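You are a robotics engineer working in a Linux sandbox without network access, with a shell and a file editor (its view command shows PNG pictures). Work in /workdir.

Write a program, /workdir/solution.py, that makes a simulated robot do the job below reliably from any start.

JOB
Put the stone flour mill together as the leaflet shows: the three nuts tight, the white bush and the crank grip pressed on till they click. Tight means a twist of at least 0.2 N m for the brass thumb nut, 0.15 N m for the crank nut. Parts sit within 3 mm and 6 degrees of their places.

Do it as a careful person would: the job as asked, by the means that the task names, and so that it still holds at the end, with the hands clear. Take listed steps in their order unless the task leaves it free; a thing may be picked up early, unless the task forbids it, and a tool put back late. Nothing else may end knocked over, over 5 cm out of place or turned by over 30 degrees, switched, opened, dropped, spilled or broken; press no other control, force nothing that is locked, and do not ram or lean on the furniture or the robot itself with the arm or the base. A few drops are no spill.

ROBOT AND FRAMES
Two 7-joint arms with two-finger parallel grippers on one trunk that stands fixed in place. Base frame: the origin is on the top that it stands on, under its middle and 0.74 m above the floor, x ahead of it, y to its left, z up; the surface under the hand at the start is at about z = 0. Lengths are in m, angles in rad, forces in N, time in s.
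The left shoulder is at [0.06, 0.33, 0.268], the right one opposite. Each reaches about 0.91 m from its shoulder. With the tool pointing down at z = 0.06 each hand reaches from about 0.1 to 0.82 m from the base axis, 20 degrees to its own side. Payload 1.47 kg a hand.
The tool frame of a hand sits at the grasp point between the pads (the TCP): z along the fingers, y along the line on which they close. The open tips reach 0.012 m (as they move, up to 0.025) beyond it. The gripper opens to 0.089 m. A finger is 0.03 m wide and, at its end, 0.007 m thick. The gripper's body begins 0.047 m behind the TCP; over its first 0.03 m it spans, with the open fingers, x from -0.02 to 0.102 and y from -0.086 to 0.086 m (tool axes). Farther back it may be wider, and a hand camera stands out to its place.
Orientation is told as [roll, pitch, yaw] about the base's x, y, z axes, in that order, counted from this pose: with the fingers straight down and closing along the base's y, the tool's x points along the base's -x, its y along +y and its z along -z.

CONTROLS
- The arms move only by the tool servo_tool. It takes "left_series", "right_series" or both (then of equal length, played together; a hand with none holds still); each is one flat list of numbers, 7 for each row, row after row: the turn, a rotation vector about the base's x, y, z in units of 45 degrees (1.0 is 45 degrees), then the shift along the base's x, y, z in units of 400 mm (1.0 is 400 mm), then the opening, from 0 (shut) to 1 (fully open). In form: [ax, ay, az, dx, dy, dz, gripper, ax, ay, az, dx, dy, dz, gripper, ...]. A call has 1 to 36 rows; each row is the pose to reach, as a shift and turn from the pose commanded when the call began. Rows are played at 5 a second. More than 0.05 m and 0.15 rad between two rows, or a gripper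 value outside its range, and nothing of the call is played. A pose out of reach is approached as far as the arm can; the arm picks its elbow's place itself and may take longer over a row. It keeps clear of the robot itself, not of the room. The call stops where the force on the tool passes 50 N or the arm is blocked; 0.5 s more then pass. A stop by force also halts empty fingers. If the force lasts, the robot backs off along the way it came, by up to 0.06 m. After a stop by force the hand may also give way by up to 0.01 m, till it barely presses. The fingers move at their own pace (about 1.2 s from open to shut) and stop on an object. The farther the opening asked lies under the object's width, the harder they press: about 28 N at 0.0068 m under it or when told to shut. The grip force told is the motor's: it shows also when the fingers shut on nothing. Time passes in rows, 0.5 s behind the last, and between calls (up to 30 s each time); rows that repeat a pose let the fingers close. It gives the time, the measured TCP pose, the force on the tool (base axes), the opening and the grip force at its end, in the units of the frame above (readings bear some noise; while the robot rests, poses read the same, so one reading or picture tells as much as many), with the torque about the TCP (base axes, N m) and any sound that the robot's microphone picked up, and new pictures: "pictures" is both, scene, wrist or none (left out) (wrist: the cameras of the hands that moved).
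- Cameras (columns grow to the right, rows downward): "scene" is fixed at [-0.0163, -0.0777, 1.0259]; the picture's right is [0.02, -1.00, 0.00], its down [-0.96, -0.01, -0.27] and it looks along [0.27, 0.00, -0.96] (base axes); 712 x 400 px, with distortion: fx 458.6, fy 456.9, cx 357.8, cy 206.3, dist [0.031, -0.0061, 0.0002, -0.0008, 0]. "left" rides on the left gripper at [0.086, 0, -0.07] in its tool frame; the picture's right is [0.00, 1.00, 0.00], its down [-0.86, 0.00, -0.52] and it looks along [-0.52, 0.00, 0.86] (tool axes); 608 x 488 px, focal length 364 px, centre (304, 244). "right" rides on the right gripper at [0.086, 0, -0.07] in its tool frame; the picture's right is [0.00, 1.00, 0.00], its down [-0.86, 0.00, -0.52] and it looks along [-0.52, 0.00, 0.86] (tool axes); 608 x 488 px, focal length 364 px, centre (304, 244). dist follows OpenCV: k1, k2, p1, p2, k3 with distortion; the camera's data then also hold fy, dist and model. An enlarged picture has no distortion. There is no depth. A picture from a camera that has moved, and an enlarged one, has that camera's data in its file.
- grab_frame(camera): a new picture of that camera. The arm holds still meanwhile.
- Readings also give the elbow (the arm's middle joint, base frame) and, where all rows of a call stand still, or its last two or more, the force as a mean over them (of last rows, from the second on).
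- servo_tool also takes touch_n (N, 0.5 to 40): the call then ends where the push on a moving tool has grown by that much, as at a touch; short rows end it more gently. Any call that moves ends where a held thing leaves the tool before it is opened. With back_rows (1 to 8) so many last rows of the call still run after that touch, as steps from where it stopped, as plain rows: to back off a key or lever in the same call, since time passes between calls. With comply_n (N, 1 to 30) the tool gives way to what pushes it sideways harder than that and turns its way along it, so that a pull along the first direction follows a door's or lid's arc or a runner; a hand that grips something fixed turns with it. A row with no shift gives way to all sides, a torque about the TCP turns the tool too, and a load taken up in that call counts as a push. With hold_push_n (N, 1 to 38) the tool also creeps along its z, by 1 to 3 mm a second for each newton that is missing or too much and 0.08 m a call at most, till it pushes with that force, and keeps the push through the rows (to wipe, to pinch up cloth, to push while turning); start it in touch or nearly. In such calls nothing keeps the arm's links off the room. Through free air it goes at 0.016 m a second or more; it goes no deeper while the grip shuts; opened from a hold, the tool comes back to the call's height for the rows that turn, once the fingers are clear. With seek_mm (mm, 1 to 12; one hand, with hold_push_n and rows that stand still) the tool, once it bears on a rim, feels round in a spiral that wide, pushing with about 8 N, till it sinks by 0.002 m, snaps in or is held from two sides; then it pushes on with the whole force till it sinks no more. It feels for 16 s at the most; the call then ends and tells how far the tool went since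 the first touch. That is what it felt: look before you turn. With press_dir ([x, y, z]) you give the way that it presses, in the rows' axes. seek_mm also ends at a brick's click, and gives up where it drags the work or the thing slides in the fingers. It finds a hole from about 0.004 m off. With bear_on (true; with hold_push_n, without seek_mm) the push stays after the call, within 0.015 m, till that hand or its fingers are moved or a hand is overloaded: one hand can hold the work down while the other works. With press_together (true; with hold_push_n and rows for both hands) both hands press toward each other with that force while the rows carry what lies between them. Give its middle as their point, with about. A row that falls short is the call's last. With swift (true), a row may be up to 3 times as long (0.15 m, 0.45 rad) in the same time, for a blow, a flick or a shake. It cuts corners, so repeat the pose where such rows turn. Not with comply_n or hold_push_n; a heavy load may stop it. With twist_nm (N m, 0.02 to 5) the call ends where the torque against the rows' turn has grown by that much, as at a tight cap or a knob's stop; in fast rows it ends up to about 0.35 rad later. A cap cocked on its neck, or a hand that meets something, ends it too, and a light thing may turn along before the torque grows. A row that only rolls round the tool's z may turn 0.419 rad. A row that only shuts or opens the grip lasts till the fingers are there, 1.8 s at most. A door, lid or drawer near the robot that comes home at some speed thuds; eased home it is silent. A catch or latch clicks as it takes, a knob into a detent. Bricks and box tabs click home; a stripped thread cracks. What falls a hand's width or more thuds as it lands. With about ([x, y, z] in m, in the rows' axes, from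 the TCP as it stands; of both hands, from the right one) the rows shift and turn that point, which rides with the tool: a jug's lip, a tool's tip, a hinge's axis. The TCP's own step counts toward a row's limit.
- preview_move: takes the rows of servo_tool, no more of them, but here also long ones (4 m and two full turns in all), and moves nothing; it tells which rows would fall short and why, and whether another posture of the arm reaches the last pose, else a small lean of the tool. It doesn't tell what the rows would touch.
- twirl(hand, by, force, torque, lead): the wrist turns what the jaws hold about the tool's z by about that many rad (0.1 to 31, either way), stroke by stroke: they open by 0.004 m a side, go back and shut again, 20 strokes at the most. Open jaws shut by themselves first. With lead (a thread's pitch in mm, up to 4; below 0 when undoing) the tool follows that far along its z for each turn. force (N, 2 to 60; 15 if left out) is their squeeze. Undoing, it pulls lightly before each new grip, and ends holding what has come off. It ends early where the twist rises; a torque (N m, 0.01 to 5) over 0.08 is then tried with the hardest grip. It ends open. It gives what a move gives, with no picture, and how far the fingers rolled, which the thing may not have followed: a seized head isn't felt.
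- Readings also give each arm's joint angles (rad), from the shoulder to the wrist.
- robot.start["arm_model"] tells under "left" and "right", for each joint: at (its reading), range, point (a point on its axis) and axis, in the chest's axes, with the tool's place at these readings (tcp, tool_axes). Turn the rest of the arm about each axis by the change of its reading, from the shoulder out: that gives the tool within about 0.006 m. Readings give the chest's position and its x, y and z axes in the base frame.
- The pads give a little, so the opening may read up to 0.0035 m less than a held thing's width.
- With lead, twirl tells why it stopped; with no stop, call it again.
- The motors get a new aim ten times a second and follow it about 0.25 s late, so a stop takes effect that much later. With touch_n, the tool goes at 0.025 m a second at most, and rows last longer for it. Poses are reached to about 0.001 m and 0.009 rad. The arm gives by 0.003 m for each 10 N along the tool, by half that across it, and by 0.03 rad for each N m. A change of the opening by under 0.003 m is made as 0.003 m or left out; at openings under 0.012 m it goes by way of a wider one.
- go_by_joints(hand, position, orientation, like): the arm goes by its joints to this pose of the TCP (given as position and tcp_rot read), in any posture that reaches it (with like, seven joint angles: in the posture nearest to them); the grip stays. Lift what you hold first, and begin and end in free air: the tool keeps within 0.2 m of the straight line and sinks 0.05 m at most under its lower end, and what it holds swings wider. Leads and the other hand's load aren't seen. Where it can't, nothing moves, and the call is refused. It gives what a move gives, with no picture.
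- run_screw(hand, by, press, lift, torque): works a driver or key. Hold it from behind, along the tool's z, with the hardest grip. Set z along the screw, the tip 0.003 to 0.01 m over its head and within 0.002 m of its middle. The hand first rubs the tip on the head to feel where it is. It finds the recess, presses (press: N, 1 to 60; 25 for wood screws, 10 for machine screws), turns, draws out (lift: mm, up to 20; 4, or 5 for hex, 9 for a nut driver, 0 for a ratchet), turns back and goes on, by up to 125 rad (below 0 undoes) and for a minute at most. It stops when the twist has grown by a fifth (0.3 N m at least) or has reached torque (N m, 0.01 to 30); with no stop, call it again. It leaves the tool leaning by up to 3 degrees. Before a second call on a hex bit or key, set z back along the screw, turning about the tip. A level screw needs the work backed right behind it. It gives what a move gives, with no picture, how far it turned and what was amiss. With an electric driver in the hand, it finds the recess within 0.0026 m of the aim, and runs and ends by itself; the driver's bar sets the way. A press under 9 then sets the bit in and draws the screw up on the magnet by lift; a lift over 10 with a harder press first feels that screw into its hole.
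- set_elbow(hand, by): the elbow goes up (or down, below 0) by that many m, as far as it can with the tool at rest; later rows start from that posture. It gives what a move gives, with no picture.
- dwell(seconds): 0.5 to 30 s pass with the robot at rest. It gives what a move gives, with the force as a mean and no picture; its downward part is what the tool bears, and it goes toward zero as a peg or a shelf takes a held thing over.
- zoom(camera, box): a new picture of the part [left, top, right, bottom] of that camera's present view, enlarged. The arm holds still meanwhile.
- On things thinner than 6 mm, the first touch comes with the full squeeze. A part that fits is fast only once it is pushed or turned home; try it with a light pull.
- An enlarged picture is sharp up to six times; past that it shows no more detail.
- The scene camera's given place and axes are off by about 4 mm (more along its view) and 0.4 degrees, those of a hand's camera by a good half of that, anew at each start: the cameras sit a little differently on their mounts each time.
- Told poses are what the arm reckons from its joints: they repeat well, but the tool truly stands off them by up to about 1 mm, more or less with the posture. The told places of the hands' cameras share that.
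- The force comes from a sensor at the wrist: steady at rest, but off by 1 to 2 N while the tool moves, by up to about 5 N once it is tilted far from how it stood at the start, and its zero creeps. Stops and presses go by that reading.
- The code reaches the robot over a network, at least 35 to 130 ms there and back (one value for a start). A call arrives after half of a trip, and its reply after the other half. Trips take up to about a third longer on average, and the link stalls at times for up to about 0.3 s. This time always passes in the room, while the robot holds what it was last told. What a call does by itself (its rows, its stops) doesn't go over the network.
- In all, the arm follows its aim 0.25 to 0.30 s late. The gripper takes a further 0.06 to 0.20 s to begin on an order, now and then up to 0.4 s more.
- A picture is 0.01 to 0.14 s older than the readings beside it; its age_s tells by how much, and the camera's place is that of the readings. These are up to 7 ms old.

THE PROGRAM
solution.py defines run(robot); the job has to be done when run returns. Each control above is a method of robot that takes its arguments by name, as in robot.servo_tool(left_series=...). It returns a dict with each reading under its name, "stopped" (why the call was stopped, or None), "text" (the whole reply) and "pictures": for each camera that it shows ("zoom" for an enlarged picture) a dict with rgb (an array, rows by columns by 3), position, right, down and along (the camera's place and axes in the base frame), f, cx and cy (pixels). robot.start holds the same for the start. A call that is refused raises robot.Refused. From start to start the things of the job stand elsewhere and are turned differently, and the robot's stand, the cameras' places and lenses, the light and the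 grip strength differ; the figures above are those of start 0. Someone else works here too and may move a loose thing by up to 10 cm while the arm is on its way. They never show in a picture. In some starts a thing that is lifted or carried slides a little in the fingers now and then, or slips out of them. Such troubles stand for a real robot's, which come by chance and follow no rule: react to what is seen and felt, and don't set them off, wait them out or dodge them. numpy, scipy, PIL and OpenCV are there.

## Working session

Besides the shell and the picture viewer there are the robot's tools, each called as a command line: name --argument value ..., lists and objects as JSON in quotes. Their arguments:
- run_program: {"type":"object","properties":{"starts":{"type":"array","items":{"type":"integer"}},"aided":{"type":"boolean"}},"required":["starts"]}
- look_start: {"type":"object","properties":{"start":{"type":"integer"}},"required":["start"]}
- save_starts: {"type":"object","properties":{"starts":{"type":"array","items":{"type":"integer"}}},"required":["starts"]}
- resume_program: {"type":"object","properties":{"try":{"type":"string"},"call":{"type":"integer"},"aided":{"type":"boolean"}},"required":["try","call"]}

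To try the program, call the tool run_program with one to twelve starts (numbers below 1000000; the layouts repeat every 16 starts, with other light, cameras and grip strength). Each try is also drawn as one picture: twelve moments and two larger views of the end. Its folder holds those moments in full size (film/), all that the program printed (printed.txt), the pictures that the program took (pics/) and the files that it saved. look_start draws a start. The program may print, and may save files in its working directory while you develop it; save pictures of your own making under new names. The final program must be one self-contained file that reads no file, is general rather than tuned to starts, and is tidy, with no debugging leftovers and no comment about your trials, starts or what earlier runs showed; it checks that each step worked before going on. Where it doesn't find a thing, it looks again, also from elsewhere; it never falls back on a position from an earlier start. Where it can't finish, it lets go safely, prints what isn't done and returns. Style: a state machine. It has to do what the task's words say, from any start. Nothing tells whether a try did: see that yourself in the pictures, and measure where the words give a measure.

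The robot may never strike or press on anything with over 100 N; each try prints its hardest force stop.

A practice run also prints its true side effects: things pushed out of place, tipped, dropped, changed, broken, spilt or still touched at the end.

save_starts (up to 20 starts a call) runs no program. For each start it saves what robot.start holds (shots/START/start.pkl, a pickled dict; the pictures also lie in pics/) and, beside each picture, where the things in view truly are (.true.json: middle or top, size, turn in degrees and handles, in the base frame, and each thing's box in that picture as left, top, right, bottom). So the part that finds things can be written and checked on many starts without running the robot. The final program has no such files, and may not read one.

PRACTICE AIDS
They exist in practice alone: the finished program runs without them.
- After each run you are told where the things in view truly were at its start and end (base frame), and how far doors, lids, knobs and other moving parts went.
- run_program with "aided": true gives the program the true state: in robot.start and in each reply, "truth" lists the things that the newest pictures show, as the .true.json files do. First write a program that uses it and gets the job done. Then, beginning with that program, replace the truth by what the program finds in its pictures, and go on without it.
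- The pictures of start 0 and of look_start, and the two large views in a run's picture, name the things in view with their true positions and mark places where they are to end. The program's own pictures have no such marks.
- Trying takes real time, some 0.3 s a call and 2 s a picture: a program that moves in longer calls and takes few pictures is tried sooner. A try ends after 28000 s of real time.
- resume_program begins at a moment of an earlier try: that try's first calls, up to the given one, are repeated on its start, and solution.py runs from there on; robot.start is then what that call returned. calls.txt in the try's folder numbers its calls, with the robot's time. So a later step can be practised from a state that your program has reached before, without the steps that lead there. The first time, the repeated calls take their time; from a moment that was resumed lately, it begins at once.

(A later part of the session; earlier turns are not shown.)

```bash
cd /workdir/work; cat src/e_room.py src/b_vision.py
```

```text
# ---------------------------------------------------------------- the room

def skin(box, gap):
    """Points on the faces of a box."""
    axes = [np.linspace(a, b, math.ceil((b - a) / gap) + 1) for a, b in zip(box.low, box.high)]
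    points = np.array(np.meshgrid(*axes)).reshape(3, -1).T
    return points[(np.isclose(points, box.low) | np.isclose(points, box.high)).any(axis=1)]


@functools.lru_cache(maxsize=None)
def hand_skin(millimetres):
    opening = millimetres * MM
    return np.vstack([skin(box, 8 * MM) for box in fingers(opening)]
                     + [skin(box, max(12 * MM, -0.2 * box.high[2])) for box in hand_body(opening)])


def hand_points(opening):
    """Points all over the fingers, the gripper, its camera and the wrist."""
    return hand_skin(round(min(max(opening, 0.0), OPEN) / MM))


def swept_points(opening):
    """The same for a hand that turns all the way round."""
    points = hand_points(opening)
    return np.vstack([points[i % 7::7] @ about_z(i * TURN / 16) for i in range(16)])


@functools.lru_cache(maxsize=None)
def solid_points(solid):
    if isinstance(solid, Lathe):
        return np.vstack([solid.at + level(arc(r, count=17), z) for r, z in solid.profile])
    return np.vstack([along(level(solid.loops[0], z), 6 * MM)[0] for z in (solid.low[2], solid.high[2])])


@functools.lru_cache(maxsize=None)
def part_points(kind):
    return np.vstack([solid_points(solid) for solid in kind.solids if not isinstance(solid, Wire)])


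def column(x, y, top, radius=0.0, half=None, yaw=0.0):
    """An upright obstacle: a round one, or an oblong one of these half sizes."""
    return (x, y, math.cos(yaw), math.sin(yaw), *(half or (0.0, 0.0)), radius, top)


def columns_of(solids, pose):
    for solid in solids:
        middle, half = pose((solid.low + solid.high) / 2), (solid.high - solid.low) / 2
        top = middle[2] + np.abs(pose.R[2]) @ half
        if isinstance(solid, Lathe) and abs(pose.R[2, 2]) > 0.95:
            yield column(*middle[:2], top, half[0])
        elif not isinstance(solid, Wire):
            level_axis = np.abs(pose.R[2]).argmin()
            yaw = math.atan2(pose.R[1, level_axis], pose.R[0, level_axis])
            yield column(*middle[:2], top, half=tuple((np.abs(about_z(-yaw) @ pose.R) @ half)[:2]), yaw=yaw)


def gaps(points, columns):
    """For each point and column, how far the point is beside it and how far above it."""
    x, y, c, s, a, b, radius, top = np.asarray(columns, np.float32).T
    points = np.asarray(points, np.float32)
    dx, dy = points[:, :1] - x, points[:, 1:2] - y
    u, v = np.abs(c * dx + s * dy) - a, np.abs(c * dy - s * dx) - b
    beside = np.hypot(np.maximum(u, 0), np.maximum(v, 0)) + np.minimum(np.maximum(u, v), 0) - radius
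    return beside, points[:, 2:] - top


def clearance(points, columns, enough=0.04):
    """How near the points come to any column; below zero they are within one."""
    low, high = points.min(axis=0), points.max(axis=0)
    beside, above = gaps([(*(low + high)[:2] / 2, low[2])], columns)
    near = (beside[0] < apart(low, high) / 2 + enough) & (above[0] < enough)
    if not near.any():
        return enough
    columns = np.asarray(columns)[near]
    beside, above = gaps(points[points[:, 2] < columns[:, 7].max() + enough], columns)
    gap = np.hypot(np.maximum(beside, 0), np.maximum(above, 0)) + np.minimum(np.maximum(beside, above), 0)
    return min(float(gap.min()), enough)


TRUNK = [column(0, 0, 0.05, 0.058), column(-0.022, 0, 0.118, half=(0.1, 0.03)), column(-0.03, 0, 1.0, 0.045)]


def foot_of(arm):
    return column(*arm.shoulder[:2], 0.34, 0.066)


@dataclass(eq=False)
class Thing:
    """A part on the table, in a hand or, with its step, on the mill."""
    kind: Kind
    pose: Pose
    step: Step = None
    fast: bool = False

    @property
    def middle(self):
        return self.pose(self.kind.middle)

    @property
    def corners(self):
        return self.pose(self.kind.corners)

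    @property
    def top(self):
        return self.corners[:, 2].max()

    @property
    def period(self):
        """The turn about the vertical after which it looks the same; none if it always does."""
        return self.kind.period if abs(self.pose.R[2, 2]) > 0.9 else TURN

    @property
    def columns(self):
        return list(columns_of(self.kind.solids, self.pose))


class Room:
    """What is known to stand within the arms' reach, the spots seen to be table, the poses that an arm failed
    to get to, the parts that were not where they were thought to be, and whether one may have fallen."""

    def __init__(self, arms):
        self.arms = arms
        self.things, self.clutter, self.holder, self.denied, self.doubts = [], [], [], [], []
        self.floor = np.zeros((0, 3))
        self.upset = False

    def other(self, arm):
        return self.arms[1 - self.arms.index(arm)]

    @property
    def mill(self):
        return [thing for thing in self.things if thing.step or thing.kind is BASE]

    @property
    def loose(self):
        return [thing for thing in self.things if not thing.step and thing.kind is not BASE]

    @property
    def movable(self):
        """The loose parts that can be put aside; the shaft only stands in its holder."""
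        return [thing for thing in self.loose if thing.kind is not SHAFT or thing.pose.lean > 0.5]

    @property
    def base(self):
        return self.fitted(BASE)

    def fitted(self, kind):
        return next(thing for thing in self.mill if thing.kind is kind)

    @property
    def fixed(self):
        """What is not to be moved, as columns."""
        return [*TRUNK, *self.clutter, *self.holder]

    @property
    def missing(self):
        kit = collections.Counter([BASE] + [step.kind for step in LEAFLET])
        return list((kit - collections.Counter(thing.kind for thing in self.things)).elements())

    def add(self, things, shots):
        for thing in things:
            if thing.kind is BASE:
                thing.pose = lettered_way(thing, shots)
            elif thing.kind is HOLDER:
                self.holder, thing = thing.columns[:1], Thing(SHAFT, thing.pose.raised(5 * MM))
            self.things.append(thing)

    def done(self, step):
        return next((thing for thing in self.things if thing.step is step), None)

    def seat(self, step, mate=None):
        """Where a step's part comes to rest, going by the part it ends on or by another mate."""
        frame = self.fitted(mate or step.onto).pose
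        home = flat(*frame(step.at * (1, 1, 0))[:2], step.at[2], frame.yaw)
        return drawn_out(home, step.proud) if step.kind is DRAWER else home.raised(step.proud)

    def move_mill(self, pose):
        before, after = (flat(*each.p[:2], yaw=each.yaw) for each in (self.base.pose, pose))
        for thing in self.mill:
            thing.pose = after @ before.inverse @ thing.pose

    def bodies(self, around):
        """The parts that may hide some of this one."""
        return [(thing.kind.solids, thing.pose) for thing in self.things
                if thing is not around and apart(thing.middle, around.middle) < 0.2]


class Space:
    """What one arm has to keep clear of, with the other arm parked or at a given pose."""

    def __init__(self, room, arm, without=(), other_tool=None):
        self.room, self.arm, other = room, arm, room.other(arm)
        tool, links = other.frames(other.posture(other_tool or other.parking)[0])
        columns = [*room.fixed, foot_of(other), *columns_of(fingers(0.05) + hand_body(0.05), tool),
                   *(column(x, y, z + LINK_RADIUS, LINK_RADIUS) for x, y, z in links),
                   *(piece for thing in room.things if thing not in without for piece in thing.columns)]
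        self.for_links, self.for_hand = np.array(columns), np.array(columns + [foot_of(arm)])
        self.housing = other.shoulder + (0.025, 0, 0)

    def leeway(self, tool):
        """How far the gripper and its camera are from the zone that the robot keeps free round the other shoulder."""
        return min(apart(point, self.housing) - radius + np.interp(point[2], (0.13, 0.25), (0.04, 0.0))
                   for point, radius in ((tool((0, 0, -0.06)), 0.18), (tool(MOUNT.p), 0.145)))

    def lifted(self, pose, height):
        """A pose raised to a height, and moved over as far as it takes for the arm to get there."""
        pose = pose.raised(max(0.0, height - pose.p[2]))
        away = unit((pose.p - self.housing) * (1, 1, 0))
        return self.arm.within_reach(pose.shifted(away * 1.2 * max(0.012 - self.leeway(pose), 0.0)))

    def gap(self, tool, links, points):
        return min(clearance(tool(points), self.for_hand), clearance(links, self.for_links, 0.1) - LINK_RADIUS,
                   self.leeway(tool) + 0.012)

    def comfort(self, tool):
        """How far the arm is from its limits at a pose: above zero it gets there, from one on with room to spare."""
        joints, reach = self.arm.posture(tool)
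        wrist = tool((0.0, 0.0, -WRIST))
        if any(arm is self.arm and apart(pose.p, tool.p) < 0.02 and pose.angle_to(tool) < 0.3
               for arm, pose in self.room.denied):
            return -1.0
        return min((2.75 - max(abs(joints[4]), abs(joints[6]))) / 0.6, (3.15 - joints[3]) / 0.1, (reach - 0.008) / 0.04,
                   (joints[5] - 0.05 - 0.3 * min(abs(joints[4]), 1)) / 0.15, self.leeway(tool) / 0.03,
                   *((apart(wrist, arm.shoulder) - 0.185) / 0.04 for arm in self.room.arms))

    def ease(self, tool, points, rise=0.06):
        """Like comfort, for a hand that comes down to a pose and has to pass what stands there."""
        comfort = min(self.comfort(tool), self.comfort(tool.raised(rise)))
        if comfort < 0:
            return comfort
        links = self.arm.frames(self.arm.posture(tool)[0])[1]
        over_table = tool(points[points[:, 2] < -0.03])[:, 2].min()
        room = (min(self.gap(tool, links, points), over_table) - 3 * MM) / 0.012
        return min(comfort, room, 1.0) + 0.04 * (min(comfort, 3) + min(room, 3)) * (room > 0)

    def passage(self, start, goal, points, margin):
        """The stops (pose and joints) within a clear swing between two postures, close enough to follow it;
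        None if it isn't clear. The margin is a function of the tool's place."""
        frames = self.arm.swing(start, goal)
        if any(self.gap(tool, links, points) < margin(tool.p) or tool(points)[:, 2].min() < 0.02 for tool, links in frames):
            return None
        places = np.array([tool.p for tool, _ in frames])
        bulge = np.linalg.norm(places - np.linspace(places[0], places[-1], len(places)), axis=1).max()
        sag = min(places[0, 2], places[-1, 2]) - places[:, 2].min()
        legs = math.ceil(math.sqrt(max(bulge / 0.16, sag / 0.035, 1.0)))
        return [(self.arm.frames(joints)[0], joints) for joints in np.linspace(start, goal, legs + 1)[1:-1]]

    def ways(self, goal):
        """The stops of ways to above a goal: straight across and ever higher, and then with a detour."""
        arm = self.arm

        def ends(height):
            return [self.lifted(pose, height) for pose in (arm.aim, goal)]

        yield from map(ends, np.arange(0.06, 0.42, 0.02))
        for height in (0.3, 0.38, 0.2):
            (first, last), detours = ends(height), []
            for out, bearing, end in itertools.product((0.33, 0.45), np.arange(-1.6, 1.7, 0.4), (first, last)):
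                stop = hand_pose(arm.shoulder * (1, 1, 0) + about_z(bearing) @ (out, 0, height), 0.0)
                detours.append(arm.wound(stop, arm.posture(end)[0][6]))
            detours.sort(key=lambda stop: apart(stop.p, first.p) + apart(stop.p, last.p))
            yield from ([first, stop, last] for stop in detours if self.comfort(stop) > 0)

    def route(self, goal, points):
        """The pose to rise to and the stops to swing through, on a way with room to spare or else a narrow one."""
        arm = self.arm
        here, plain = min(self.gap(*arm.frames(arm.joints), points), 0.005), arm.posture(arm.tool)[0]
        for margin in (lambda place: 0.018, lambda place: min(0.005, here - 2 * MM + 0.1 * apart(place, arm.tool.p))):
            for stops in self.ways(goal):
                postures, swings = [arm.posture(stop)[0] for stop in stops], []
                postures[0] = arm.joints + wrap(postures[0] - plain)
                for start, end, stop in zip(postures, postures[1:], stops[1:]):
                    between = self.passage(start, end, points, margin)
                    if between is None:
                        break
                    swings += [*between, (stop, end)]
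                else:
                    return stops[0], swings
        return None


# ---------------------------------------------------------------- fitting models to pictures

class View:
    """A picture with its camera, and the bodies that ride in front of that camera."""

    def __init__(self, picture, pose, bodies=()):
        self.pose = pose
        self.rgb = np.ascontiguousarray(picture["rgb"], np.uint8)
        self.f = float(picture["f"])
        self.centre = np.array([picture["cx"], picture["cy"]], float) - 0.5
        self.size = np.array(self.rgb.shape[1::-1])
        self.bodies = list(bodies)

    def project(self, points):
        q = (np.asarray(points) - self.pose.p) @ self.pose.R
        return q[..., :2] * (self.f / np.maximum(q[..., 2:], 1e-3)) + self.centre

    def rays(self, pixels):
        q = (np.asarray(pixels, float) - self.centre) / self.f
        return np.concatenate([q, np.ones_like(q[..., :1])], -1) @ self.pose.R.T

    def on_level(self, pixels, z):
        rays = self.rays(pixels)
        return self.pose.p + rays * ((z - self.pose.p[2]) / np.minimum(rays[..., 2:], -1e-6))

    def shows(self, pixels, margin=3):
        return np.all((pixels >= margin) & (pixels < self.size - 1 - margin), axis=-1)

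    def cut(self, points, margin):
        """The part of the picture round some points."""
        pixels, pad = self.project(points), margin / abs(self.grain(np.mean(points, axis=0)))
        low = np.clip(pixels.min(0) - pad, 0, self.size - 16).astype(int)
        high = np.clip(pixels.max(0) + pad, low + 16, self.size).astype(int)
        cx, cy = self.centre + 0.5 - low
        return View({"rgb": self.rgb[low[1]:high[1], low[0]:high[0]], "f": self.f, "cx": cx, "cy": cy},
                    self.pose, self.bodies)

    def grain(self, point):
        """The width of a pixel at a point."""
        return float((point - self.pose.p) @ self.pose.R[:, 2]) / self.f


def sampled(image, pixels):
    grid = np.asarray(pixels, np.float32)
    values = cv2.remap(image, grid.reshape(len(grid), -1, 2), None, cv2.INTER_LINEAR,
                       borderMode=cv2.BORDER_REPLICATE)
    return values.reshape(grid.shape[:-1] + image.shape[2:])


class Edges:
    """How sharply a picture changes across any line, with soft shading taken out."""

    def __init__(self, rgb, blur):
        tone = np.log(rgb.astype(np.float32) + 40)
        band = cv2.GaussianBlur(tone, (0, 0), blur) - cv2.GaussianBlur(tone, (0, 0), 3 * blur)
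        self.gx, self.gy = (cv2.Sobel(band, -1, *d, scale=blur / 8) for d in ((1, 0), (0, 1)))
        noise = float(np.median(np.linalg.norm(self.gx[::4, ::4], axis=-1)))
        self.faint = max(3.5 * noise, 0.008)

    def across(self, pixels, normals):
        change = sampled(self.gx, pixels) * normals[..., :1] + sampled(self.gy, pixels) * normals[..., 1:]
        return np.linalg.norm(change, axis=-1) / self.faint

    def fan(self, count):
        """The clearness (0 to 1) of edges at every pixel, for so many directions of the normal."""
        xx, yy, xy = (np.einsum("ijk,ijk->ij", a, b) / self.faint ** 2
                      for a, b in ((self.gx, self.gx), (self.gy, self.gy), (self.gx, self.gy)))
        layers = []
        for angle in np.arange(count) * math.pi / count:
            c, s = math.cos(angle), math.sin(angle)
            across = c * c * xx + s * s * yy + 2 * c * s * xy
            strength = np.sqrt(np.maximum(2 * across - xx - yy, 0))
            layers.append(strength / (strength + 2.0))
        return np.array(layers, np.float32)


@dataclass
class Freedom:
    """How far a pose may be off: shifts and turns along three axes, to search and to trust."""
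    search: tuple
    spread: tuple
    turns: tuple = ((0.0, 0.0, 0.0),)
    axes: np.ndarray = field(default_factory=lambda: np.eye(3))


@dataclass
class Fit:
    pose: Pose
    share: float
    count: int


def contour(solids, pose, view, step, bodies=()):
    """The model's edge points in sight: their places, pixels and normals in the picture."""
    pieces = [piece for solid in solids for piece in solid.edges(pose.inverse(view.pose.p), step)]
    points = pose(np.vstack([piece[0] for piece in pieces]))
    ways = np.vstack([piece[1] for piece in pieces]) @ pose.R.T
    pixels = view.project(points)
    runs = view.project(points + 0.1 * MM * ways) - pixels
    keep = view.shows(pixels) & (np.linalg.norm(runs, axis=1) > 0.02 * MM / view.grain(pose.p))
    keep[keep] = ~hidden(points[keep], view.pose.p, [(solids, pose), *bodies, *view.bodies])
    return points[keep], pixels[keep], unit(runs[keep])[:, ::-1] * (1, -1)


def flow(view, points, directions):
    """How the pixels of points move per metre along directions."""
    still = view.project(points)
    return np.stack([(view.project(points + 1e-5 * d) - still) / 1e-5 for d in directions], axis=-1)


def extent(solids):
    low, high = np.min([s.low for s in solids], 0), np.max([s.high for s in solids], 0)
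    return (low + high) / 2, float(np.linalg.norm(high - low)) / 2


def search_pose(solids, pose, view, freedom, bodies, cell):
    """The pose, out of a grid of shifts and the given turns, that the picture's edges bear out best."""
    middle, radius = extent(solids)
    shrink = min(1.0, view.grain(pose(middle)) / (0.7 * cell))
    size = np.maximum(np.round(view.size * shrink).astype(int), 8)
    fan = Edges(cv2.resize(view.rgb, tuple(size), interpolation=cv2.INTER_AREA), 1.0).fan(8)
    ranges = [np.arange(-round(r / cell), round(r / cell) + 1) * cell for r in freedom.search]
    shifts = np.stack(np.meshgrid(*ranges), -1).reshape(-1, 3)
    best = (-1.0, pose)
    for turn in freedom.turns:
        R = turned(freedom.axes @ turn) @ pose.R
        trial = Pose(pose(middle) - R @ middle, R)
        points, pixels, normals = contour(solids, trial, view, max(radius / 14, MM), bodies)
        if len(points) < 12:
            continue
        layer = np.round(np.arctan2(normals[:, 1], normals[:, 0]) * 8 / math.pi).astype(int) % 8
        moves = flow(view, points, freedom.axes.T)
        for chunk in np.array_split(shifts, len(shifts) // 800 + 1):
            at = ((pixels[..., None] + moves @ chunk.T + 0.5) * (size / view.size)[:, None]).astype(np.int32)
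            rows, columns = np.clip(at[:, 1], 0, size[1] - 1), np.clip(at[:, 0], 0, size[0] - 1)
            scores = fan[layer[:, None], rows, columns].mean(0)
            if scores.max() > best[0]:
                best = (scores.max(), trial.shifted(freedom.axes @ chunk[scores.argmax()]))
    return best[1]


def nearest_edges(edges, pixels, normals, reach):
    """For each point, the offset (pixels) to the likeliest edge across it, and that edge's clearness."""
    offsets = np.arange(-math.ceil(reach) - 1, math.ceil(reach) + 1.1, 0.5)
    strength = edges.across(pixels[:, None] + offsets[:, None] * normals[:, None], normals[:, None])
    before, here, after = strength[:, :-2], strength[:, 1:-1], strength[:, 2:]
    peaks = (here >= before) & (here > after)
    worth = peaks * here / (here + 2.0) * np.exp(-(offsets[1:-1] / reach) ** 2)
    i, j = np.arange(len(pixels)), worth.argmax(1)
    bend = np.minimum(before[i, j] - 2 * here[i, j] + after[i, j], -1e-6)
    fine = np.clip(0.5 * (before[i, j] - after[i, j]) / bend, -0.5, 0.5)
    return offsets[j + 1] + 0.5 * fine, peaks[i, j] * here[i, j] ** 2 / (here[i, j] ** 2 + 1)


def fit_model(solids, pose, views, freedom, bodies=(), pivot=None):
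    """Fits a model's edges to pictures, from a guess that may be off by the given freedom."""
    middle, radius = extent(solids)
    pivot = middle if pivot is None else pivot
    if any(freedom.search) or len(freedom.turns) > 1:
        pose = search_pose(solids, pose, views[0], freedom, bodies, max(0.5 * MM, views[0].grain(pose.p)))
    guess = pose
    spread = np.maximum(np.array(freedom.spread, float), 1e-7)
    maps = [Edges(view.rgb, float(np.clip(0.1 * MM / view.grain(pose(middle)), 0.8, 1.4))) for view in views]
    share, count = 0.0, 0
    for reach in (0.8 * MM, 0.6 * MM, 0.4 * MM, 0.3 * MM, 0.25 * MM, 0.25 * MM):
        rows, misses, weights, hits = [], [], [], []
        for view, edges in zip(views, maps):
            points, pixels, normals = contour(solids, pose, view, max(radius / 35, 0.4 * MM), bodies)
            if len(points) < 12:
                continue
            grain = view.grain(pose(middle))
            span = max(reach / grain, 1.5)
            offsets, clearness = nearest_edges(edges, pixels, normals, span)
            levers = points - pose(pivot)
            motions = [*freedom.axes.T, *(np.cross(axis, levers) for axis in freedom.axes.T)]
            rows.append(np.einsum("nk,nkj->nj", normals, flow(view, points, motions)))
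            misses.append(offsets)
            scatter = max(0.5, 0.04 * MM / grain) * math.sqrt(max(len(points) / 40, 1))
            weights.append(clearness / (1 + (2.5 * offsets / span) ** 2) / scatter ** 2)
            hits.append((clearness > 0.5) & (np.abs(offsets) < 0.7 * span))
        if not rows:
            return Fit(guess, 0.0, 0)
        J, miss, weight, hit = map(np.concatenate, (rows, misses, weights, hits))
        off = np.concatenate([pose(pivot) - guess(pivot), turn_of(pose.R @ guess.R.T)])
        off = (off.reshape(2, 3) @ freedom.axes).ravel()
        step = np.linalg.solve(J.T @ (J * weight[:, None]) + np.diag(spread ** -2),
                               J.T @ (weight * miss) - off / spread ** 2)
        R = turned(freedom.axes @ step[3:]) @ pose.R
        pose = Pose(pose(pivot) + freedom.axes @ step[:3] - R @ pivot, R)
        share, count = float(hit.mean()), len(hit)
    return Fit(pose, share, count)
```

```bash
cd /workdir/work; cat src/f_find.py src/z_run.py; cat devlog.py st.py why.py dry.py ed.py sm.py
```

```text
# ---------------------------------------------------------------- finding things on the table

CLUTTER_TOP = 0.27


def tones(view):
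    """A picture's lightness and hue on a log scale, and where it is even."""
    tone = cv2.GaussianBlur(np.log(view.rgb.astype(np.float32) + 20), (0, 0), 0.9)
    light = tone.mean(axis=2)
    slope = np.hypot(*(cv2.Sobel(light, -1, *d, scale=1 / 8) for d in ((1, 0), (0, 1))))
    return light, tone - light[..., None], slope < 0.012 + 2.2 * np.percentile(slope[::4, ::4], 30)


def patches(mask):
    """The connected patches of a mask, as labels and the size of each."""
    _, labels, stats, _ = cv2.connectedComponentsWithStats(mask.astype(np.uint8), connectivity=4)
    return labels, stats[:, cv2.CC_STAT_AREA] * (np.arange(len(stats)) > 0)


def table_grey(views):
    """The table's lightness and hue as one camera shows them: those of the largest even, grey patch."""
    greys = []
    for light, hue, even in map(tones, views):
        labels, sizes = patches(even & (light > 4.2) & (np.abs(hue).max(axis=2) < 0.16))
        patch = labels == sizes.argmax()
        greys.append([np.median(light[patch]), *np.median(hue[patch], axis=0)])
    return np.median(greys, axis=0)


class Shot:
    """A wide view of the table: where it shows bare table, and all colours as they differ from the table's.
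    The robot's own links, given as points, are never taken for table."""

    def __init__(self, view, grey, links=()):
        light, hue, even = tones(view)
        light, hue = light - grey[0], hue - grey[1:].astype(np.float32)
        plain = (even & (np.linalg.norm(hue, axis=2) < 0.025) & (light > -0.7) & (light < 0.35)).astype(np.uint8)
        for point in links:
            if view.grain(point) > 0.05 / view.f:
                cv2.circle(plain, np.round(view.project(point)).astype(int).tolist(), int(0.07 / view.grain(point)), 0, -1)
        grain = view.pose.p[2] / view.f
        gap = cv2.getStructuringElement(cv2.MORPH_ELLIPSE, (1 + 2 * round(5 * MM / grain),) * 2)
        labels, sizes = patches(cv2.morphologyEx(plain, cv2.MORPH_OPEN, gap))
        self.view, self.bare = view, (sizes * grain ** 2 > 0.004)[labels].astype(np.uint8)
        light -= np.median(light[self.bare > 0]) if self.bare.any() else 0.0
        self.colours = np.dstack([light, hue[..., 0], hue[..., 2]]).astype(np.float16)

    def colour_of(self, thing):
        pixels = self.view.project(thing.corners)
        low, high = np.maximum(pixels.min(0), 0), np.minimum(pixels.max(0), self.view.size - 1)
        grid = np.stack(np.meshgrid(*np.linspace(low, high, 22).T), -1).reshape(-1, 2)
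        on_it = hidden(self.view.on_level(grid, -MM), self.view.pose.p, [(thing.kind.solids, thing.pose)])
        columns, rows = np.round(grid[on_it] if on_it.any() else grid).astype(int).T
        return np.median(self.colours[rows, columns].astype(float), axis=0)

    def sight_of(self, thing):
        """The share of a part that is in the picture and clear of the fingers."""
        points, view = np.vstack([thing.corners, (thing.corners + thing.middle) / 2]), self.view
        return np.mean(view.shows(view.project(points), 0) & ~hidden(points, view.pose.p, view.bodies))

    def sees_through(self, thing):
        pixel = self.view.project(thing.middle)
        return bool(self.view.shows(pixel) and self.bare[int(pixel[1]), int(pixel[0])])

    def confirm(self, agreed):
        """Keeps only the bare patches that other pictures bear out in good part."""
        labels, sizes = patches(self.bare)
        self.bare &= (np.bincount(labels.ravel(), agreed.ravel()) > 0.25 * sizes)[labels]

    def forget(self, thing):
        """Counts a part, with the shadow round it, as bare table, unless something else hides it."""
        near, round_it = np.zeros((2, *self.bare.shape), np.uint8)
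        for outline in outlines(thing.kind, thing.pose, self.view.project):
            for mask, width in ((near, 0.018), (round_it, 0.05)):
                cv2.fillPoly(mask, [outline], 1)
                cv2.polylines(mask, [outline], True, 1, max(1, int(width / max(self.view.grain(thing.pose.p), 1e-4))))
        if 3 * np.sum(self.bare[round_it > near]) > np.sum(round_it > near):
            self.bare |= near


def outlines(kind, pose, project):
    """Polygons that together cover a part in a picture or on a map."""
    for solid in kind.solids:
        if not isinstance(solid, Wire):
            pixels = np.round(project(pose(solid_points(solid)))).astype(np.int32)
            is_plate = isinstance(solid, Prism) and solid.high[2] < 0.01 and abs(pose.R[2, 2]) > 0.9
            yield from np.split(pixels, 2) if is_plate else [cv2.convexHull(pixels)]


class Chart:
    """A grid over the table; rows run along y and columns along x."""

    def __init__(self, cell):
        self.cell, self.low = cell, np.array([-0.04, -0.84])
        self.size = [round(0.88 / cell), round(1.68 / cell)]

    def place(self, columns, rows):
        return self.low[0] + self.cell * columns, self.low[1] + self.cell * rows

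    def warp(self, view, z):
        """The mapping from a picture to the grid, laid at this height."""
        pixels = (view.size * np.array([(0.3, 0.3), (0.7, 0.3), (0.7, 0.7), (0.3, 0.7)])).astype(np.float32)
        cells = (view.on_level(pixels, z)[:, :2] - self.low) / self.cell
        return cv2.getPerspectiveTransform(pixels, cells.astype(np.float32))

    def empty(self, shots, z):
        """How many pictures see through each cell, at this height, to bare table."""
        return sum(cv2.warpPerspective(shot.bare, self.warp(shot.view, z), self.size, flags=cv2.INTER_NEAREST)
                   for shot in shots)


def guises(kind, fallen):
    """How a part may be met on the table: as it is laid out or, if it has fallen, any way up."""
    on_side, upside_down = turned((0.0, math.pi / 2 - 0.048 * (kind is GRIP), 0.0)), turned((0.0, math.pi, 0.0))
    attitudes = [np.eye(3)] if fallen or kind not in (GRIP, SHAFT) else []
    if kind is GRIP or (fallen and kind is not BASE and kind.height > 0.3 * (kind.high - kind.low)[1]):
        attitudes.append(on_side)
    if fallen and kind in (DRAWER, RUNNER, NUT, HOPPER, LID, BUSH, CRANK_NUT, GRIP):
        attitudes.append(upside_down)
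    return [Thing(kind, resting(kind, R)) for R in attitudes] + [Thing(HOLDER, Pose())] * (kind is SHAFT)


def candidates(guise, shots, chart):
    """The places where an island in the bare table has about the outline of a part, the likeliest first."""
    kind, body = guise.kind, max(guise.kind.solids, key=lambda solid: np.prod(solid.high - solid.low))
    filled = np.float32(chart.empty(shots, 0.7 * guise.pose(solid_points(body))[:, 2].max()) == 0)
    half = int((extent(kind.solids)[1] + 0.016) / chart.cell)
    poses = [guise.pose.spun(yaw, 0 * UP) for yaw in np.arange(0, guise.period - 0.01, TURN / 24)]
    poses = poses if guise.period > SIXTH else [guise.pose]
    score, which = np.zeros_like(filled), np.zeros(filled.shape, np.uint8)
    for number, pose in enumerate(poses):
        shape = np.zeros((2 * half + 1,) * 2, np.uint8)
        for outline in outlines(kind, pose, lambda points: points[:, :2] / chart.cell + half):
            cv2.fillPoly(shape, [outline], 1)
        outside = cv2.distanceTransform(1 - shape, cv2.DIST_L2, 3) * chart.cell
        core, rim = outside <= 2.5 * MM, (outside > 6 * MM) & (outside < 14 * MM)
        match = cv2.filter2D(filled, -1, (core / core.sum() - rim / rim.sum()).astype(np.float32))
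        which[match > score], score = number, np.maximum(score, match)
    while score.max() > 0.3:
        _, peak, _, (column, row) = cv2.minMaxLoc(score)
        cv2.circle(score, (column, row), int(0.016 / chart.cell), 0.0, -1)
        yield peak, Thing(kind, poses[which[row, column]].shifted((*chart.place(column, row), 0)))


def likeness(thing, shots):
    """Sets a candidate's place right, and tells how well the nearest pictures bear out its edges and colour."""
    kind = thing.kind
    shots = sorted((shot for shot in shots if shot.sight_of(thing) > 0.4),
                   key=lambda shot: np.linalg.norm(thing.middle - shot.view.pose.p) - shot.sight_of(thing))[:4]

    def off_colour():
        misses = [np.linalg.norm((shot.colour_of(thing) - kind.colour) / kind.shades) for shot in shots]
        return np.percentile(misses, 25) if shots else math.inf

    if off_colour() > 4:
        return 0.0
    turns = np.radians(range(-12, 13, 3) if thing.period > SIXTH else (0,))
    spread = (5 * MM, 5 * MM, 0, 0, 0, 0.1 * (len(turns) > 1))
    freedom = Freedom((9 * MM, 9 * MM, 0), spread, [(0, 0, turn) for turn in turns])
    views = [shot.view.cut(thing.corners, 0.02) for shot in shots]
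    poses = [search_pose(kind.solids, thing.pose, view, freedom, (), view.grain(thing.pose.p)) for view in views]
    middles = np.array([pose(kind.middle) for pose in poses])
    scatter = np.linalg.norm(middles - np.median(middles, axis=0), axis=1)
    fit = fit_model(kind.solids, poses[scatter.argmin()], views, Freedom((0, 0, 0), spread))
    thing.pose = fit.pose
    return fit.share - 0.15 * max(off_colour() - 1, 0) - 0.02 * np.median(scatter) / MM - 0.15 / len(views)


def overlap(a, b):
    points = [np.vstack([thing.pose(part_points(thing.kind)), thing.middle * (1, 1, 0)]) for thing in (a, b)]
    return min(clearance(points[0], b.columns), clearance(points[1], a.columns)) < -4 * MM


def proposals(kind, known, fallen, shots):
    """Candidates for a part, each with a score, leaving out what stands where known things do."""
    for guise in guises(kind, fallen):
        fresh = ((outline, thing) for outline, thing in candidates(guise, shots, Chart(2 * MM))
                 if not any(overlap(thing, other) for other in known))
        for outline, thing in itertools.islice(fresh, int(8 + 0.2 / extent(kind.solids)[1])):
            yield likeness(thing, shots) + 0.5 * outline - 0.1 * (thing.pose.lean > 3), thing


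def find_parts(wanted, known, room, shots, least):
    """Shares the likely places out among the wanted parts. The kit's parts lie together, so what lies far from
    the rest counts for less, and so does a place where a close look did not find the part."""
    found = sorted(((score, kind, thing) for kind in dict.fromkeys(wanted)
                    for score, thing in proposals(kind, known, room.upset, shots) if score > least),
                   key=lambda entry: -entry[0])
    if not found:
        return []
    centre = np.median([thing.middle for thing in known or [entry[2] for entry in found[:12]]], axis=0)
    places, worth, choices = [], np.zeros((len(wanted), len(found))), {}
    for score, kind, thing in found:
        score -= max(apart(thing.middle, centre) - 0.45, 0) + least
        score -= 0.15 * sum(other.kind is kind and apart(other.middle, thing.middle) < 0.012 for other in room.doubts)
        place = next((i for i, other in enumerate(places) if overlap(thing, other)), len(places))
        places += [thing] * (place == len(places))
        for row in (row for row, other in enumerate(wanted) if other is kind and score > worth[row, place]):
            worth[row, place], choices[row, place] = score, thing
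    return [choices[pair] for pair in zip(*linear_sum_assignment(worth, maximize=True)) if pair in choices]


def lettered_way(base, shots):
    """The base's pose or its half turn, whichever has the bright lettering over the drawer's opening."""
    strip = level(np.mgrid[-40:41:2, -41:-28:2].reshape(2, -1).T, 47) * MM

    def brightness(pose):
        return sum(np.mean(sampled(shot.view.rgb, shot.view.project(pose(strip))))
                   for shot in shots if shot.sight_of(base) > 0.9)

    return max((base.pose, base.pose.spun(math.pi)), key=brightness)


def camera_tilts(albums, things):
    """For each camera's album of shots, the small turn about the finger tips that makes them all agree on where
    the parts are. The parts are moved to those places."""
    tips, sightings = MOUNT.inverse((0, 0, tip_length(OPEN))), []
    freedom = Freedom((5 * MM, 5 * MM, 0), (5 * MM, 5 * MM, 0, 0, 0, 0))
    for (camera, album), (number, thing) in itertools.product(enumerate(albums), enumerate(things)):
        for view in (shot.view for shot in album if shot.sight_of(thing) == 1):
            fit = fit_model(thing.kind.solids, thing.pose, [view.cut(thing.corners, 0.012)], freedom)
            if fit.share > 0.5:
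                sightings.append((camera, number, view.pose, view.pose.inverse(fit.pose(thing.kind.middle))))

    def unpack(values):
        turns, shifts = values[:6].reshape(2, 3) * 0.002, level(values[6:].reshape(-1, 2), 0) * 0.01
        return [Pose(tips - turned(turn) @ tips, turned(turn)) for turn in turns], shifts

    def misses(values):
        tilts, shifts = unpack(values)
        middles = [thing.middle + shift for thing, shift in zip(things, shifts)]
        rays = [unit((pose @ tilts[camera]).inverse(middles[number])) - unit(seen)
                for camera, number, pose, seen in sightings]
        return np.concatenate([0.5 * values, np.ravel(rays) / 0.001])

    tilts, shifts = unpack(least_squares(misses, np.zeros(6 + 2 * len(things)), loss="soft_l1", ftol=1e-4).x)
    for thing, shift in zip(things, shifts):
        thing.pose = thing.pose.shifted(shift)
    return tilts


def map_room(room, shots):
    """Notes the bare table, and everything else that the pictures can't see through as columns of clutter."""
    chart = Chart(8 * MM)
    agreed = np.uint8(chart.empty(shots, 0.0) > 1)
    for shot in shots:
        shot.confirm(cv2.warpPerspective(agreed, chart.warp(shot.view, 0.0), shot.view.size.tolist(),
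                                         flags=cv2.INTER_NEAREST | cv2.WARP_INVERSE_MAP))
        for thing in room.things:
            shot.forget(thing)
    labels, sizes = patches(chart.empty(shots, 0.0) > 0)
    x, y = chart.place(*np.meshgrid(*map(np.arange, chart.size)))
    cells = np.stack([x, y, 0 * x], axis=-1)
    room.floor = cells[::2, ::2][((labels == sizes.argmax()) & (x > 0.1))[::2, ::2]]
    known = [*room.holder, *(piece for thing in room.things for piece in thing.columns)] or TRUNK
    standing = np.array([gaps(row, known)[0].min(axis=1) > 0.012 for row in cells]) & (x > 0.06)
    heights = np.zeros_like(x)
    for foot in (np.zeros(2), *(arm.shoulder for arm in room.arms)):
        standing &= np.hypot(x - foot[0], y - foot[1]) > 0.11
    for z in np.arange(4 * MM, CLUTTER_TOP, 0.02):
        standing &= chart.empty(shots, z) == 0
        heights[standing] = z + 0.02
    room.clutter = [column(room.floor[:, 0].max() + 0.11, 0, 1, half=(0.1, 1))]
    for i, strip in enumerate(heights.T):
        for top, run in itertools.groupby(enumerate(strip), key=lambda cell: cell[1]):
            rows = [row for row, _ in run]
            if top:
                half = np.array([1, len(rows)]) * chart.cell / 2
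                room.clutter.append(column(*chart.place(i, np.mean(rows)), top, half=tuple(half)))
< truncated lines 272-295 >
...'))
    cv2.putText(im, name, (4, 18), 0, 0.6, (0, 255, 255), 2)
    cv2.imwrite('fits/%s.jpg' % name, im, [cv2.IMWRITE_JPEG_QUALITY, 93])
_fit_model = fit_model
def fit_model(solids, pose, views, freedom, bodies=(), pivot=None):
    fit = _fit_model(solids, pose, views, freedom, bodies, pivot)
    kinds = [k for k in globals().values() if isinstance(k, Kind) and any(s in k.solids for s in solids)]
    if kinds and _dev.get('snaps', True):
        snap(views[0], kinds[0].name, solids, fit.pose, bodies)
        m = kinds[0].middle
        print('    fit %03d %-12s d %s turn %s share %.2f n %d' % (_dev['n'], kinds[0].name, (fit.pose(m) - pose(m)) @ freedom.axes / MM, np.degrees(turn_of(fit.pose.R @ pose.R.T) @ freedom.axes).round(1), fit.share, fit.count))
    return fit
class Counted:
    def __init__(self, robot):
        self._robot, self.start, self.Refused = robot, robot.start, robot.Refused
    def __getattr__(self, name):
        def call(**kw):
            _dev['calls'] += 1
            try:
                reply = getattr(self._robot, name)(**kw)
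            except self.Refused as e:
                _dev['calls'] -= 1
                print('REFUSED', name, {k: np.array(v) for k, v in kw.items() if 'series' not in k}, _dev.get(kw.get('hand')), str(e)[:300]); raise
            odd = {k: v for k, v in reply.items() if k not in ('text', 'pictures', 'stopped', 't', 'head pan, tilt', 'chest position', 'chest axes') and 'joints allow' not in k and 'times; it has' not in k and 'mean force' not in k and 'touch' not in k and 'as much as was asked' not in str(v)
                   and k.split('_', 1)[-1] not in ('position', 'tcp_rot', 'wrist_force', 'moment', 'gripper_width', 'gripper_force', 'joint angles', 'elbow')}
            if odd and name not in ('zoom', 'preview_move', 'grab_frame'): print('    !! call', _dev['calls'], name, str(odd)[:330])
            if 't' in reply and 'left_position' in reply:
                _dev['t'], _dev['key'] = reply['t'], _key(reply)
                for s in SIDES: _dev[s] = np.array(reply[s + '_joint angles'])
            return reply
        return call
def _key(reply):
    return '%.2f_%.3f' % (reply['t'], sum(reply['left_joint angles']) + 2 * sum(reply['right_joint angles']))
class _Saver(pickle.Pickler):
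    def persistent_id(self, obj):
        if isinstance(obj, Counted): return 'robot'
        if isinstance(obj, Step) and obj in LEAFLET: return 'step:%d' % LEAFLET.index(obj)
        if isinstance(obj, Kind) or (isinstance(obj, type) and obj.__module__ == Pose.__module__):
            for name, value in globals().items():
                if value is obj: return 'global:' + name
class _Loader(pickle.Unpickler):
    def persistent_load(self, key):
        if key == 'robot': return self.robot
        return LEAFLET[int(key[5:])] if key.startswith('step:') else globals()[key[7:]]
def checkpoint(job, tag=''):
    if _dev['key']:
        with open('states/%s.pkl' % _dev['key'], 'wb') as f: _Saver(f).dump((job, _dev['calls'], _dev['n']))
        print('[call %d t %.0f] %s' % (_dev['calls'], _dev['t'], tag))
def restored(robot):
    if robot.start.get('t', 0) > 0:
        paths = sorted(glob.glob('/workdir/runs/*_%s/states/*.pkl' % os.getcwd().split('_')[-1]), reverse=True)
        here = np.array(_key(robot.start).split('_'), float)
        path = min(paths, key=lambda p: round(np.abs(np.array(os.path.basename(p)[:-4].split('_'), float) - here) @ (1, 20), 1))
        print('here', here)
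        with open(path, 'rb') as f:
            loader = _Loader(f); loader.robot = robot
            job, _dev['calls'], _dev['n'] = loader.load()
        print('restored', path)
        return job

def _trace(name):
    method = getattr(Job, name)
    def traced(self):
        if name in ('choose',): checkpoint(self)
        t0 = time.process_time(); _dev['snaps'] = name != 'survey'
        print('%s  [call %d t %.0f real %.0f]' % (name.upper(), _dev['calls'], _dev['t'], time.time() - _T0), flush=True)
        if time.time() - _T0 > _LIMIT or (name == 'survey' and self.surveys >= _SURVEYS): print('DEV STOP'); return None
        try:
            nxt = method(self)
        finally:
            dt = time.process_time() - t0
            if dt > 1.5: print('    cpu %.1f' % dt)
        e = self.errand
        if name == 'survey':
            for t in self.room.loose + [t for t in self.room.things if t.kind is BASE]: print('    thing %-12s' % t.kind.name, t.middle / MM, 'yaw %.0f lean %.2f' % (math.degrees(t.pose.yaw), t.pose.lean))
        if name == 'choose' and nxt is State.LOCATE:
            tool = e.thing.pose @ e.grasp
            print('  errand', e.thing.kind.name, e.arm.side, 'from', e.thing.middle / MM, 'to', 'SEAT' if e.step else e.goal.p / MM, 'ease %.2f' % e.ease, 'w %.1f' % (e.hold.width / MM),
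                  'lean %.2f' % (math.pi - tool.lean), 'q7 %.1f %.1f' % (e.arm.posture(tool)[0][6], e.arm.posture(e.goal @ e.grasp)[0][6]))
        if name == 'grasp' and e.arm.load: print('    width %.1f' % (e.arm.width / MM), 'F', e.arm.force, 'grip', e.arm.reply[e.arm.side + '_gripper_force'], 'off', (e.arm.in_hand.p - e.grasp.inverse.p) / MM)
        if name == 'shut': print('    at', (self.room.base.pose.inverse @ self.room.fitted(DRAWER).pose).p / MM)
        if name == 'drag': print('    base', self.room.base.pose.p / MM, '%.1f' % math.degrees(self.room.base.pose.yaw))
        if name in ('insert', 'slide') and e.arm.load: print('    at', (self.room.base.pose.inverse @ e.arm.load.pose).p / MM, 'seat', self.step.at / MM, 'F', e.arm.force)
        return nxt
    setattr(Job, name, traced)
for _s in State:
    if hasattr(Job, _s.name.lower()): _trace(_s.name.lower())
_twirl, _servo, _clamp = Arm.twirl, Arm.servo, Job.clamp_crank
def _traced_twirl(self, *a):
    r = _twirl(self, *a); print('    twirl z %.1f q7 %.2f' % (self.tool.p[2] / MM, self.joints[6]), 'F', self.force, self.reply['stopped']); return r
def _traced_servo(self, rows, **o):
    _servo(self, rows, **o)
    if o.get('touch_n') and sys._getframe(2).f_code.co_name in ('slide', 'shut', 'insert', 'go_on') or o.get('seek_mm') or sys._getframe(1).f_code.co_name == 'haul': print('    --', (self.tool.p - rows[-1].p) / MM, 'F', self.force, str(self.reply['stopped'])[:18], 'SEEK' if o.get('seek_mm') else '')
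    if sys._getframe(1).f_code.co_name == 'lean': print('    lean', self.tool.p / MM, 'F', self.force)
    elif self.reply['stopped'] is None and (np.linalg.norm(self.tool.p - rows[-1].p) > 6 * MM or self.tool.angle_to(rows[-1]) > 0.04): print('    !! short', self.side, (self.tool.p - rows[-1].p) / MM, rows[-1].p, 'angle %.2f' % self.tool.angle_to(rows[-1]), self.joints)
def _traced_clamp(self, *a):
    r = _clamp(self, *a); arm = r[0]
    print('    clamp', arm.side, 'w %.1f' % (arm.width / MM), 'F', arm.force, 'grip', arm.reply[arm.side + '_gripper_force'], 'joints', arm.joints)
    snap(arm.view_of(arm.picture()), 'clamp'); return r
Arm.twirl, Arm.servo, Job.clamp_crank = _traced_twirl, _traced_servo, _traced_clamp
_roll, _twice = Arm.roll, Job.sight_twice
def _traced_roll(self, angle, *a, **o):
    t0 = time.time(); r = _roll(self, angle, *a, **o)
    if o: print('    roll %.1f' % angle, r, 'z %.1f w %.1f q7 %.2f' % (self.tool.p[2] / MM, self.width / MM, self.joints[6]), 'F', self.force, 'M', np.array(self.reply[self.side + '_moment']), 't %.0f real %.0f' % (_dev['t'], time.time() - t0), self.reply['stopped'], flush=True)
    return r
def _traced_twice(self, arm, thing):
    p = thing.pose.p; _twice(self, arm, thing); print('    twice', (thing.pose.p - p) / MM, 'z %.1f' % (thing.pose.p[2] / MM))
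Arm.roll, Job.sight_twice = _traced_roll, _traced_twice
def run(robot):
    robot = Counted(robot)
    job = restored(robot)
    job.run(State.CHOOSE) if job else Job(robot).run()
from dev import *
import sys
class _L(pickle.Unpickler):
    def persistent_load(self, key):
        if key == 'robot': return None
        return LEAFLET[int(key[5:])] if key.startswith('step:') else globals()[key[7:]]
def states(run):
    fs = glob.glob('/workdir/runs/%s*/states/*.pkl' % run)
    for f in sorted(fs, key=lambda f: float(os.path.basename(f).split('_')[0])):
        yield _L(open(f, 'rb')).load()
if __name__ == '__main__':
    for job, calls, n in states(sys.argv[1]):
        print(calls, '%.1e' % (np.linalg.det(job.room.base.pose.R) - 1), end=' | ')
from fake import *
def why(space, tool, points, rise=0.06):
    arm = space.arm; out = {}
    for tag, t in (('', tool), ('^', tool.raised(rise))):
        j, reach = arm.posture(t); w = t((0, 0, -WRIST))
        out['q5' + tag] = (2.75 - abs(j[4])) / 0.6; out['q7' + tag] = (2.75 - abs(j[6])) / 0.6; out['q6' + tag] = (j[5] - 0.05 - 0.3 * min(abs(j[4]), 1)) / 0.15; out['q4' + tag] = (3.15 - j[3]) / 0.1; out['reach' + tag] = (reach - 0.008) / 0.04
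        for a in space.room.arms: out['wrist' + a.side[0] + tag] = (apart(w, a.shoulder) - 0.185) / 0.04
    links = arm.frames(arm.posture(tool)[0])[1]
    out['table'] = (tool(points[points[:, 2] < -0.03])[:, 2].min() - 3 * MM) / 0.012
    for tag, pts, cols, r in (('hand', tool(points), space.for_hand, 0), ('links', links, space.for_links, LINK_RADIUS)):
        beside, above = gaps(pts, cols)
        gap = np.hypot(np.maximum(beside, 0), np.maximum(above, 0)) + np.minimum(np.maximum(beside, above), 0) - r
        i, k = np.unravel_index(gap.argmin(), gap.shape)
        out['%s(pt %s col %s top %.2f)' % (tag, (tool.inverse(pts[i]) / MM).round() if tag == 'hand' else pts[i].round(2), cols[k][:2].round(2), cols[k][7])] = (gap.min() - 3 * MM) / 0.012
    return ' '.join('%s=%.2f' % kv for kv in sorted(out.items(), key=lambda kv: kv[1])[:2])
from why import *
import sys, traceback
class Dry(Job):
    def sight(self, arm, thing, search, turns=()): return True
    def sight_twice(self, arm, thing): pass
    def mind_load(self, arm): return True
    def measure(self, thing, guess, view, search): return Fit(guess, 1.0, 100)
    @staticmethod
    def measure_load(arm, view, guess, search=0.0): return Fit(guess, 1.0, 100)
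    @staticmethod
    def run_down(arm, nut): arm.wind_to(0.0)
    def survey(self):
        if self.surveys: print('   RESURVEY'); self.setbacks[self.step] += 99; return State.LEAVE
        self.surveys = 1
        self.room.clutter, clutter = UNKNOWN_TABLE, self.room.clutter
        for arm in self.arms: self.photograph(arm)
        self.room.clutter = clutter
        return State.CHOOSE
    def choose(self):
        t0 = time.process_time(); r = super().choose(); e = self.errand; dt = time.process_time() - t0
        if r is State.SURVEY and VERBOSE:
            for thing in [t for t in self.room.loose if t.kind is self.step.kind]:
                sp = self.planner.spaces((thing,)); print('   thing at', thing.middle, 'axis', thing.pose.R[:, 2], 'base', self.room.base.pose.p)
                for p in self.planner.picks(thing, sp, True)[:8]:
                    t = thing.pose @ p.grasp
                    print('     ', p.arm.side, 'lean %.2f ease %.2f' % (math.pi - t.lean, p.ease), why(sp[p.arm], t, hand_points(p.hold.opening)))
        if r is State.LOCATE:
            tool = e.thing.pose @ e.grasp
            if not e.step or e.ease < 0.5 or dt > 5:
                print('  ', self.step.kind.name + ':', e.thing.kind.name, e.arm.side, 'from', e.thing.middle[:2].round(2), 'to', 'SEAT' if e.step else (e.goal.p[:2].round(2), round(math.degrees(e.goal.yaw))), 'ease %.2f' % e.ease, 'w %.0f' % (e.hold.width / MM), 'lean %.2f' % (math.pi - tool.lean), 'cpu %.0f' % dt, flush=True)
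            if e.ease < 0.5 and VERBOSE:
                sp = Space(self.room, e.arm, (e.thing,))
                print('        pick ', why(sp, tool, hand_points(e.hold.opening)))
                print('        place', why(sp, e.goal.raised(0.01 if e.step else 0) @ e.grasp, hand_points(e.hold.opening)))
            self.trips += 1
        return r
    def insert(self):
        e = self.errand; e.arm.move(self.goal(self.step.onto) @ e.arm.in_hand.inverse); return State.CHECK
    def travel(self, arm, goal):
        try: super().travel(arm, goal)
        except Trouble:
            print('   NO ROUTE', arm.side, arm.aim.p, '->', goal.p, 'load', arm.load and arm.load.kind.name, 'comfort %.2f' % Space(self.room, arm).comfort(goal), sys._getframe(1).f_code.co_name); raise
Arm.shots = lambda self, p: print('   shots', len(p)) if len(p) < 8 else None
Arm.close_view = lambda self, *a: None
Arm.twirl = lambda self, *a: True
Arm.lean = lambda self, *a: True
def _shut_on(self, width): self.set_opening(width); self.clicks += 1
Arm.shut_on = _shut_on
VERBOSE = len(sys.argv) > 2
_print = print
def print(*a, **k):
    if not (isinstance(a[0], str) and any(w in a[0] for w in (': in place', ': tight', ': shut', 'clicked home', 'not done'))): _print(*a, **k)
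Job.note_setback.__globals__['print'] = print
for s in map(int, sys.argv[1].split(',')):
    rb = Kin(s); job = Dry(rb); job.trips = 0; job.room = saved_room(s, job.arms); job.planner = Planner(job.room); t0 = time.time()
    print('layout', s)
    try: job.run()
    except Exception: traceback.print_exc(file=sys.stdout)
    print('   => finished', job.finished, 'trips', job.trips, 'sim %.0f calls %d cpu %.0f' % (rb.t, rb.calls, time.time() - t0), flush=True)
def sub(fn, old, new):
    s = open(fn).read()
    assert s.count(old) == 1, (fn, old, s.count(old))
    open(fn, 'w').write(s.replace(old, new))
def between(fn, a, b, new):
    s = open(fn).read()
    i = s.index(a); j = s.index(b, i) if b else len(s)
    open(fn, 'w').write(s[:i] + new + s[j:])
A, B, C, D, E, F, G, H = ('/workdir/work/src/%s.py' % n for n in 'a_geometry b_vision c_parts d_arm e_room f_find g_plan h_job'.split())
#!/usr/bin/env python3
"""sm.py RUN -> the setbacks of each start of a run"""
import sys, glob, re
for d in sorted(glob.glob('/workdir/runs/%s*' % sys.argv[1])):
    print('==', d.split('/')[-1]); state = ''; fit = ''; last = None; n = 0; ok = []
    for l in open(d + '/log.txt'):
        l = l.rstrip()
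        m = re.match(r'([A-Z_]+)  \[call (\d+) t (\d+) real (\d+)', l)
        if m: state = m; continue
        if l.startswith(('left_', 'right_')) or 'it sank and bears' in l: continue
        if l.startswith('    fit'): fit = l.split()[1]; continue
        if l.startswith(('    !!', 'REFUSED')):
            l = re.sub(r"'stops so far': '[^']*',? ?", '', l)
            if l.endswith('{}') or 'torque grew' in l or 'twirl' in l: continue
            if 'short' in l or 'REFUSED' in l or "'heard'" in l and ('snap' in l or 'click' in l): continue
            l = l.strip()[:150]
        elif l.startswith((' ', '[call')) or l.endswith((': in place', ': tight', ': shut', 'clicked home')): continue
        elif l.startswith('not done'):
            if n: continue
            n = 1
        if l != last: print('  c%s t%s f%s %s' % (state[2], state[3], fit, l[:170]))
        last = l
    print('  end', state[1], 't', state[3], 'real', state[4])
```

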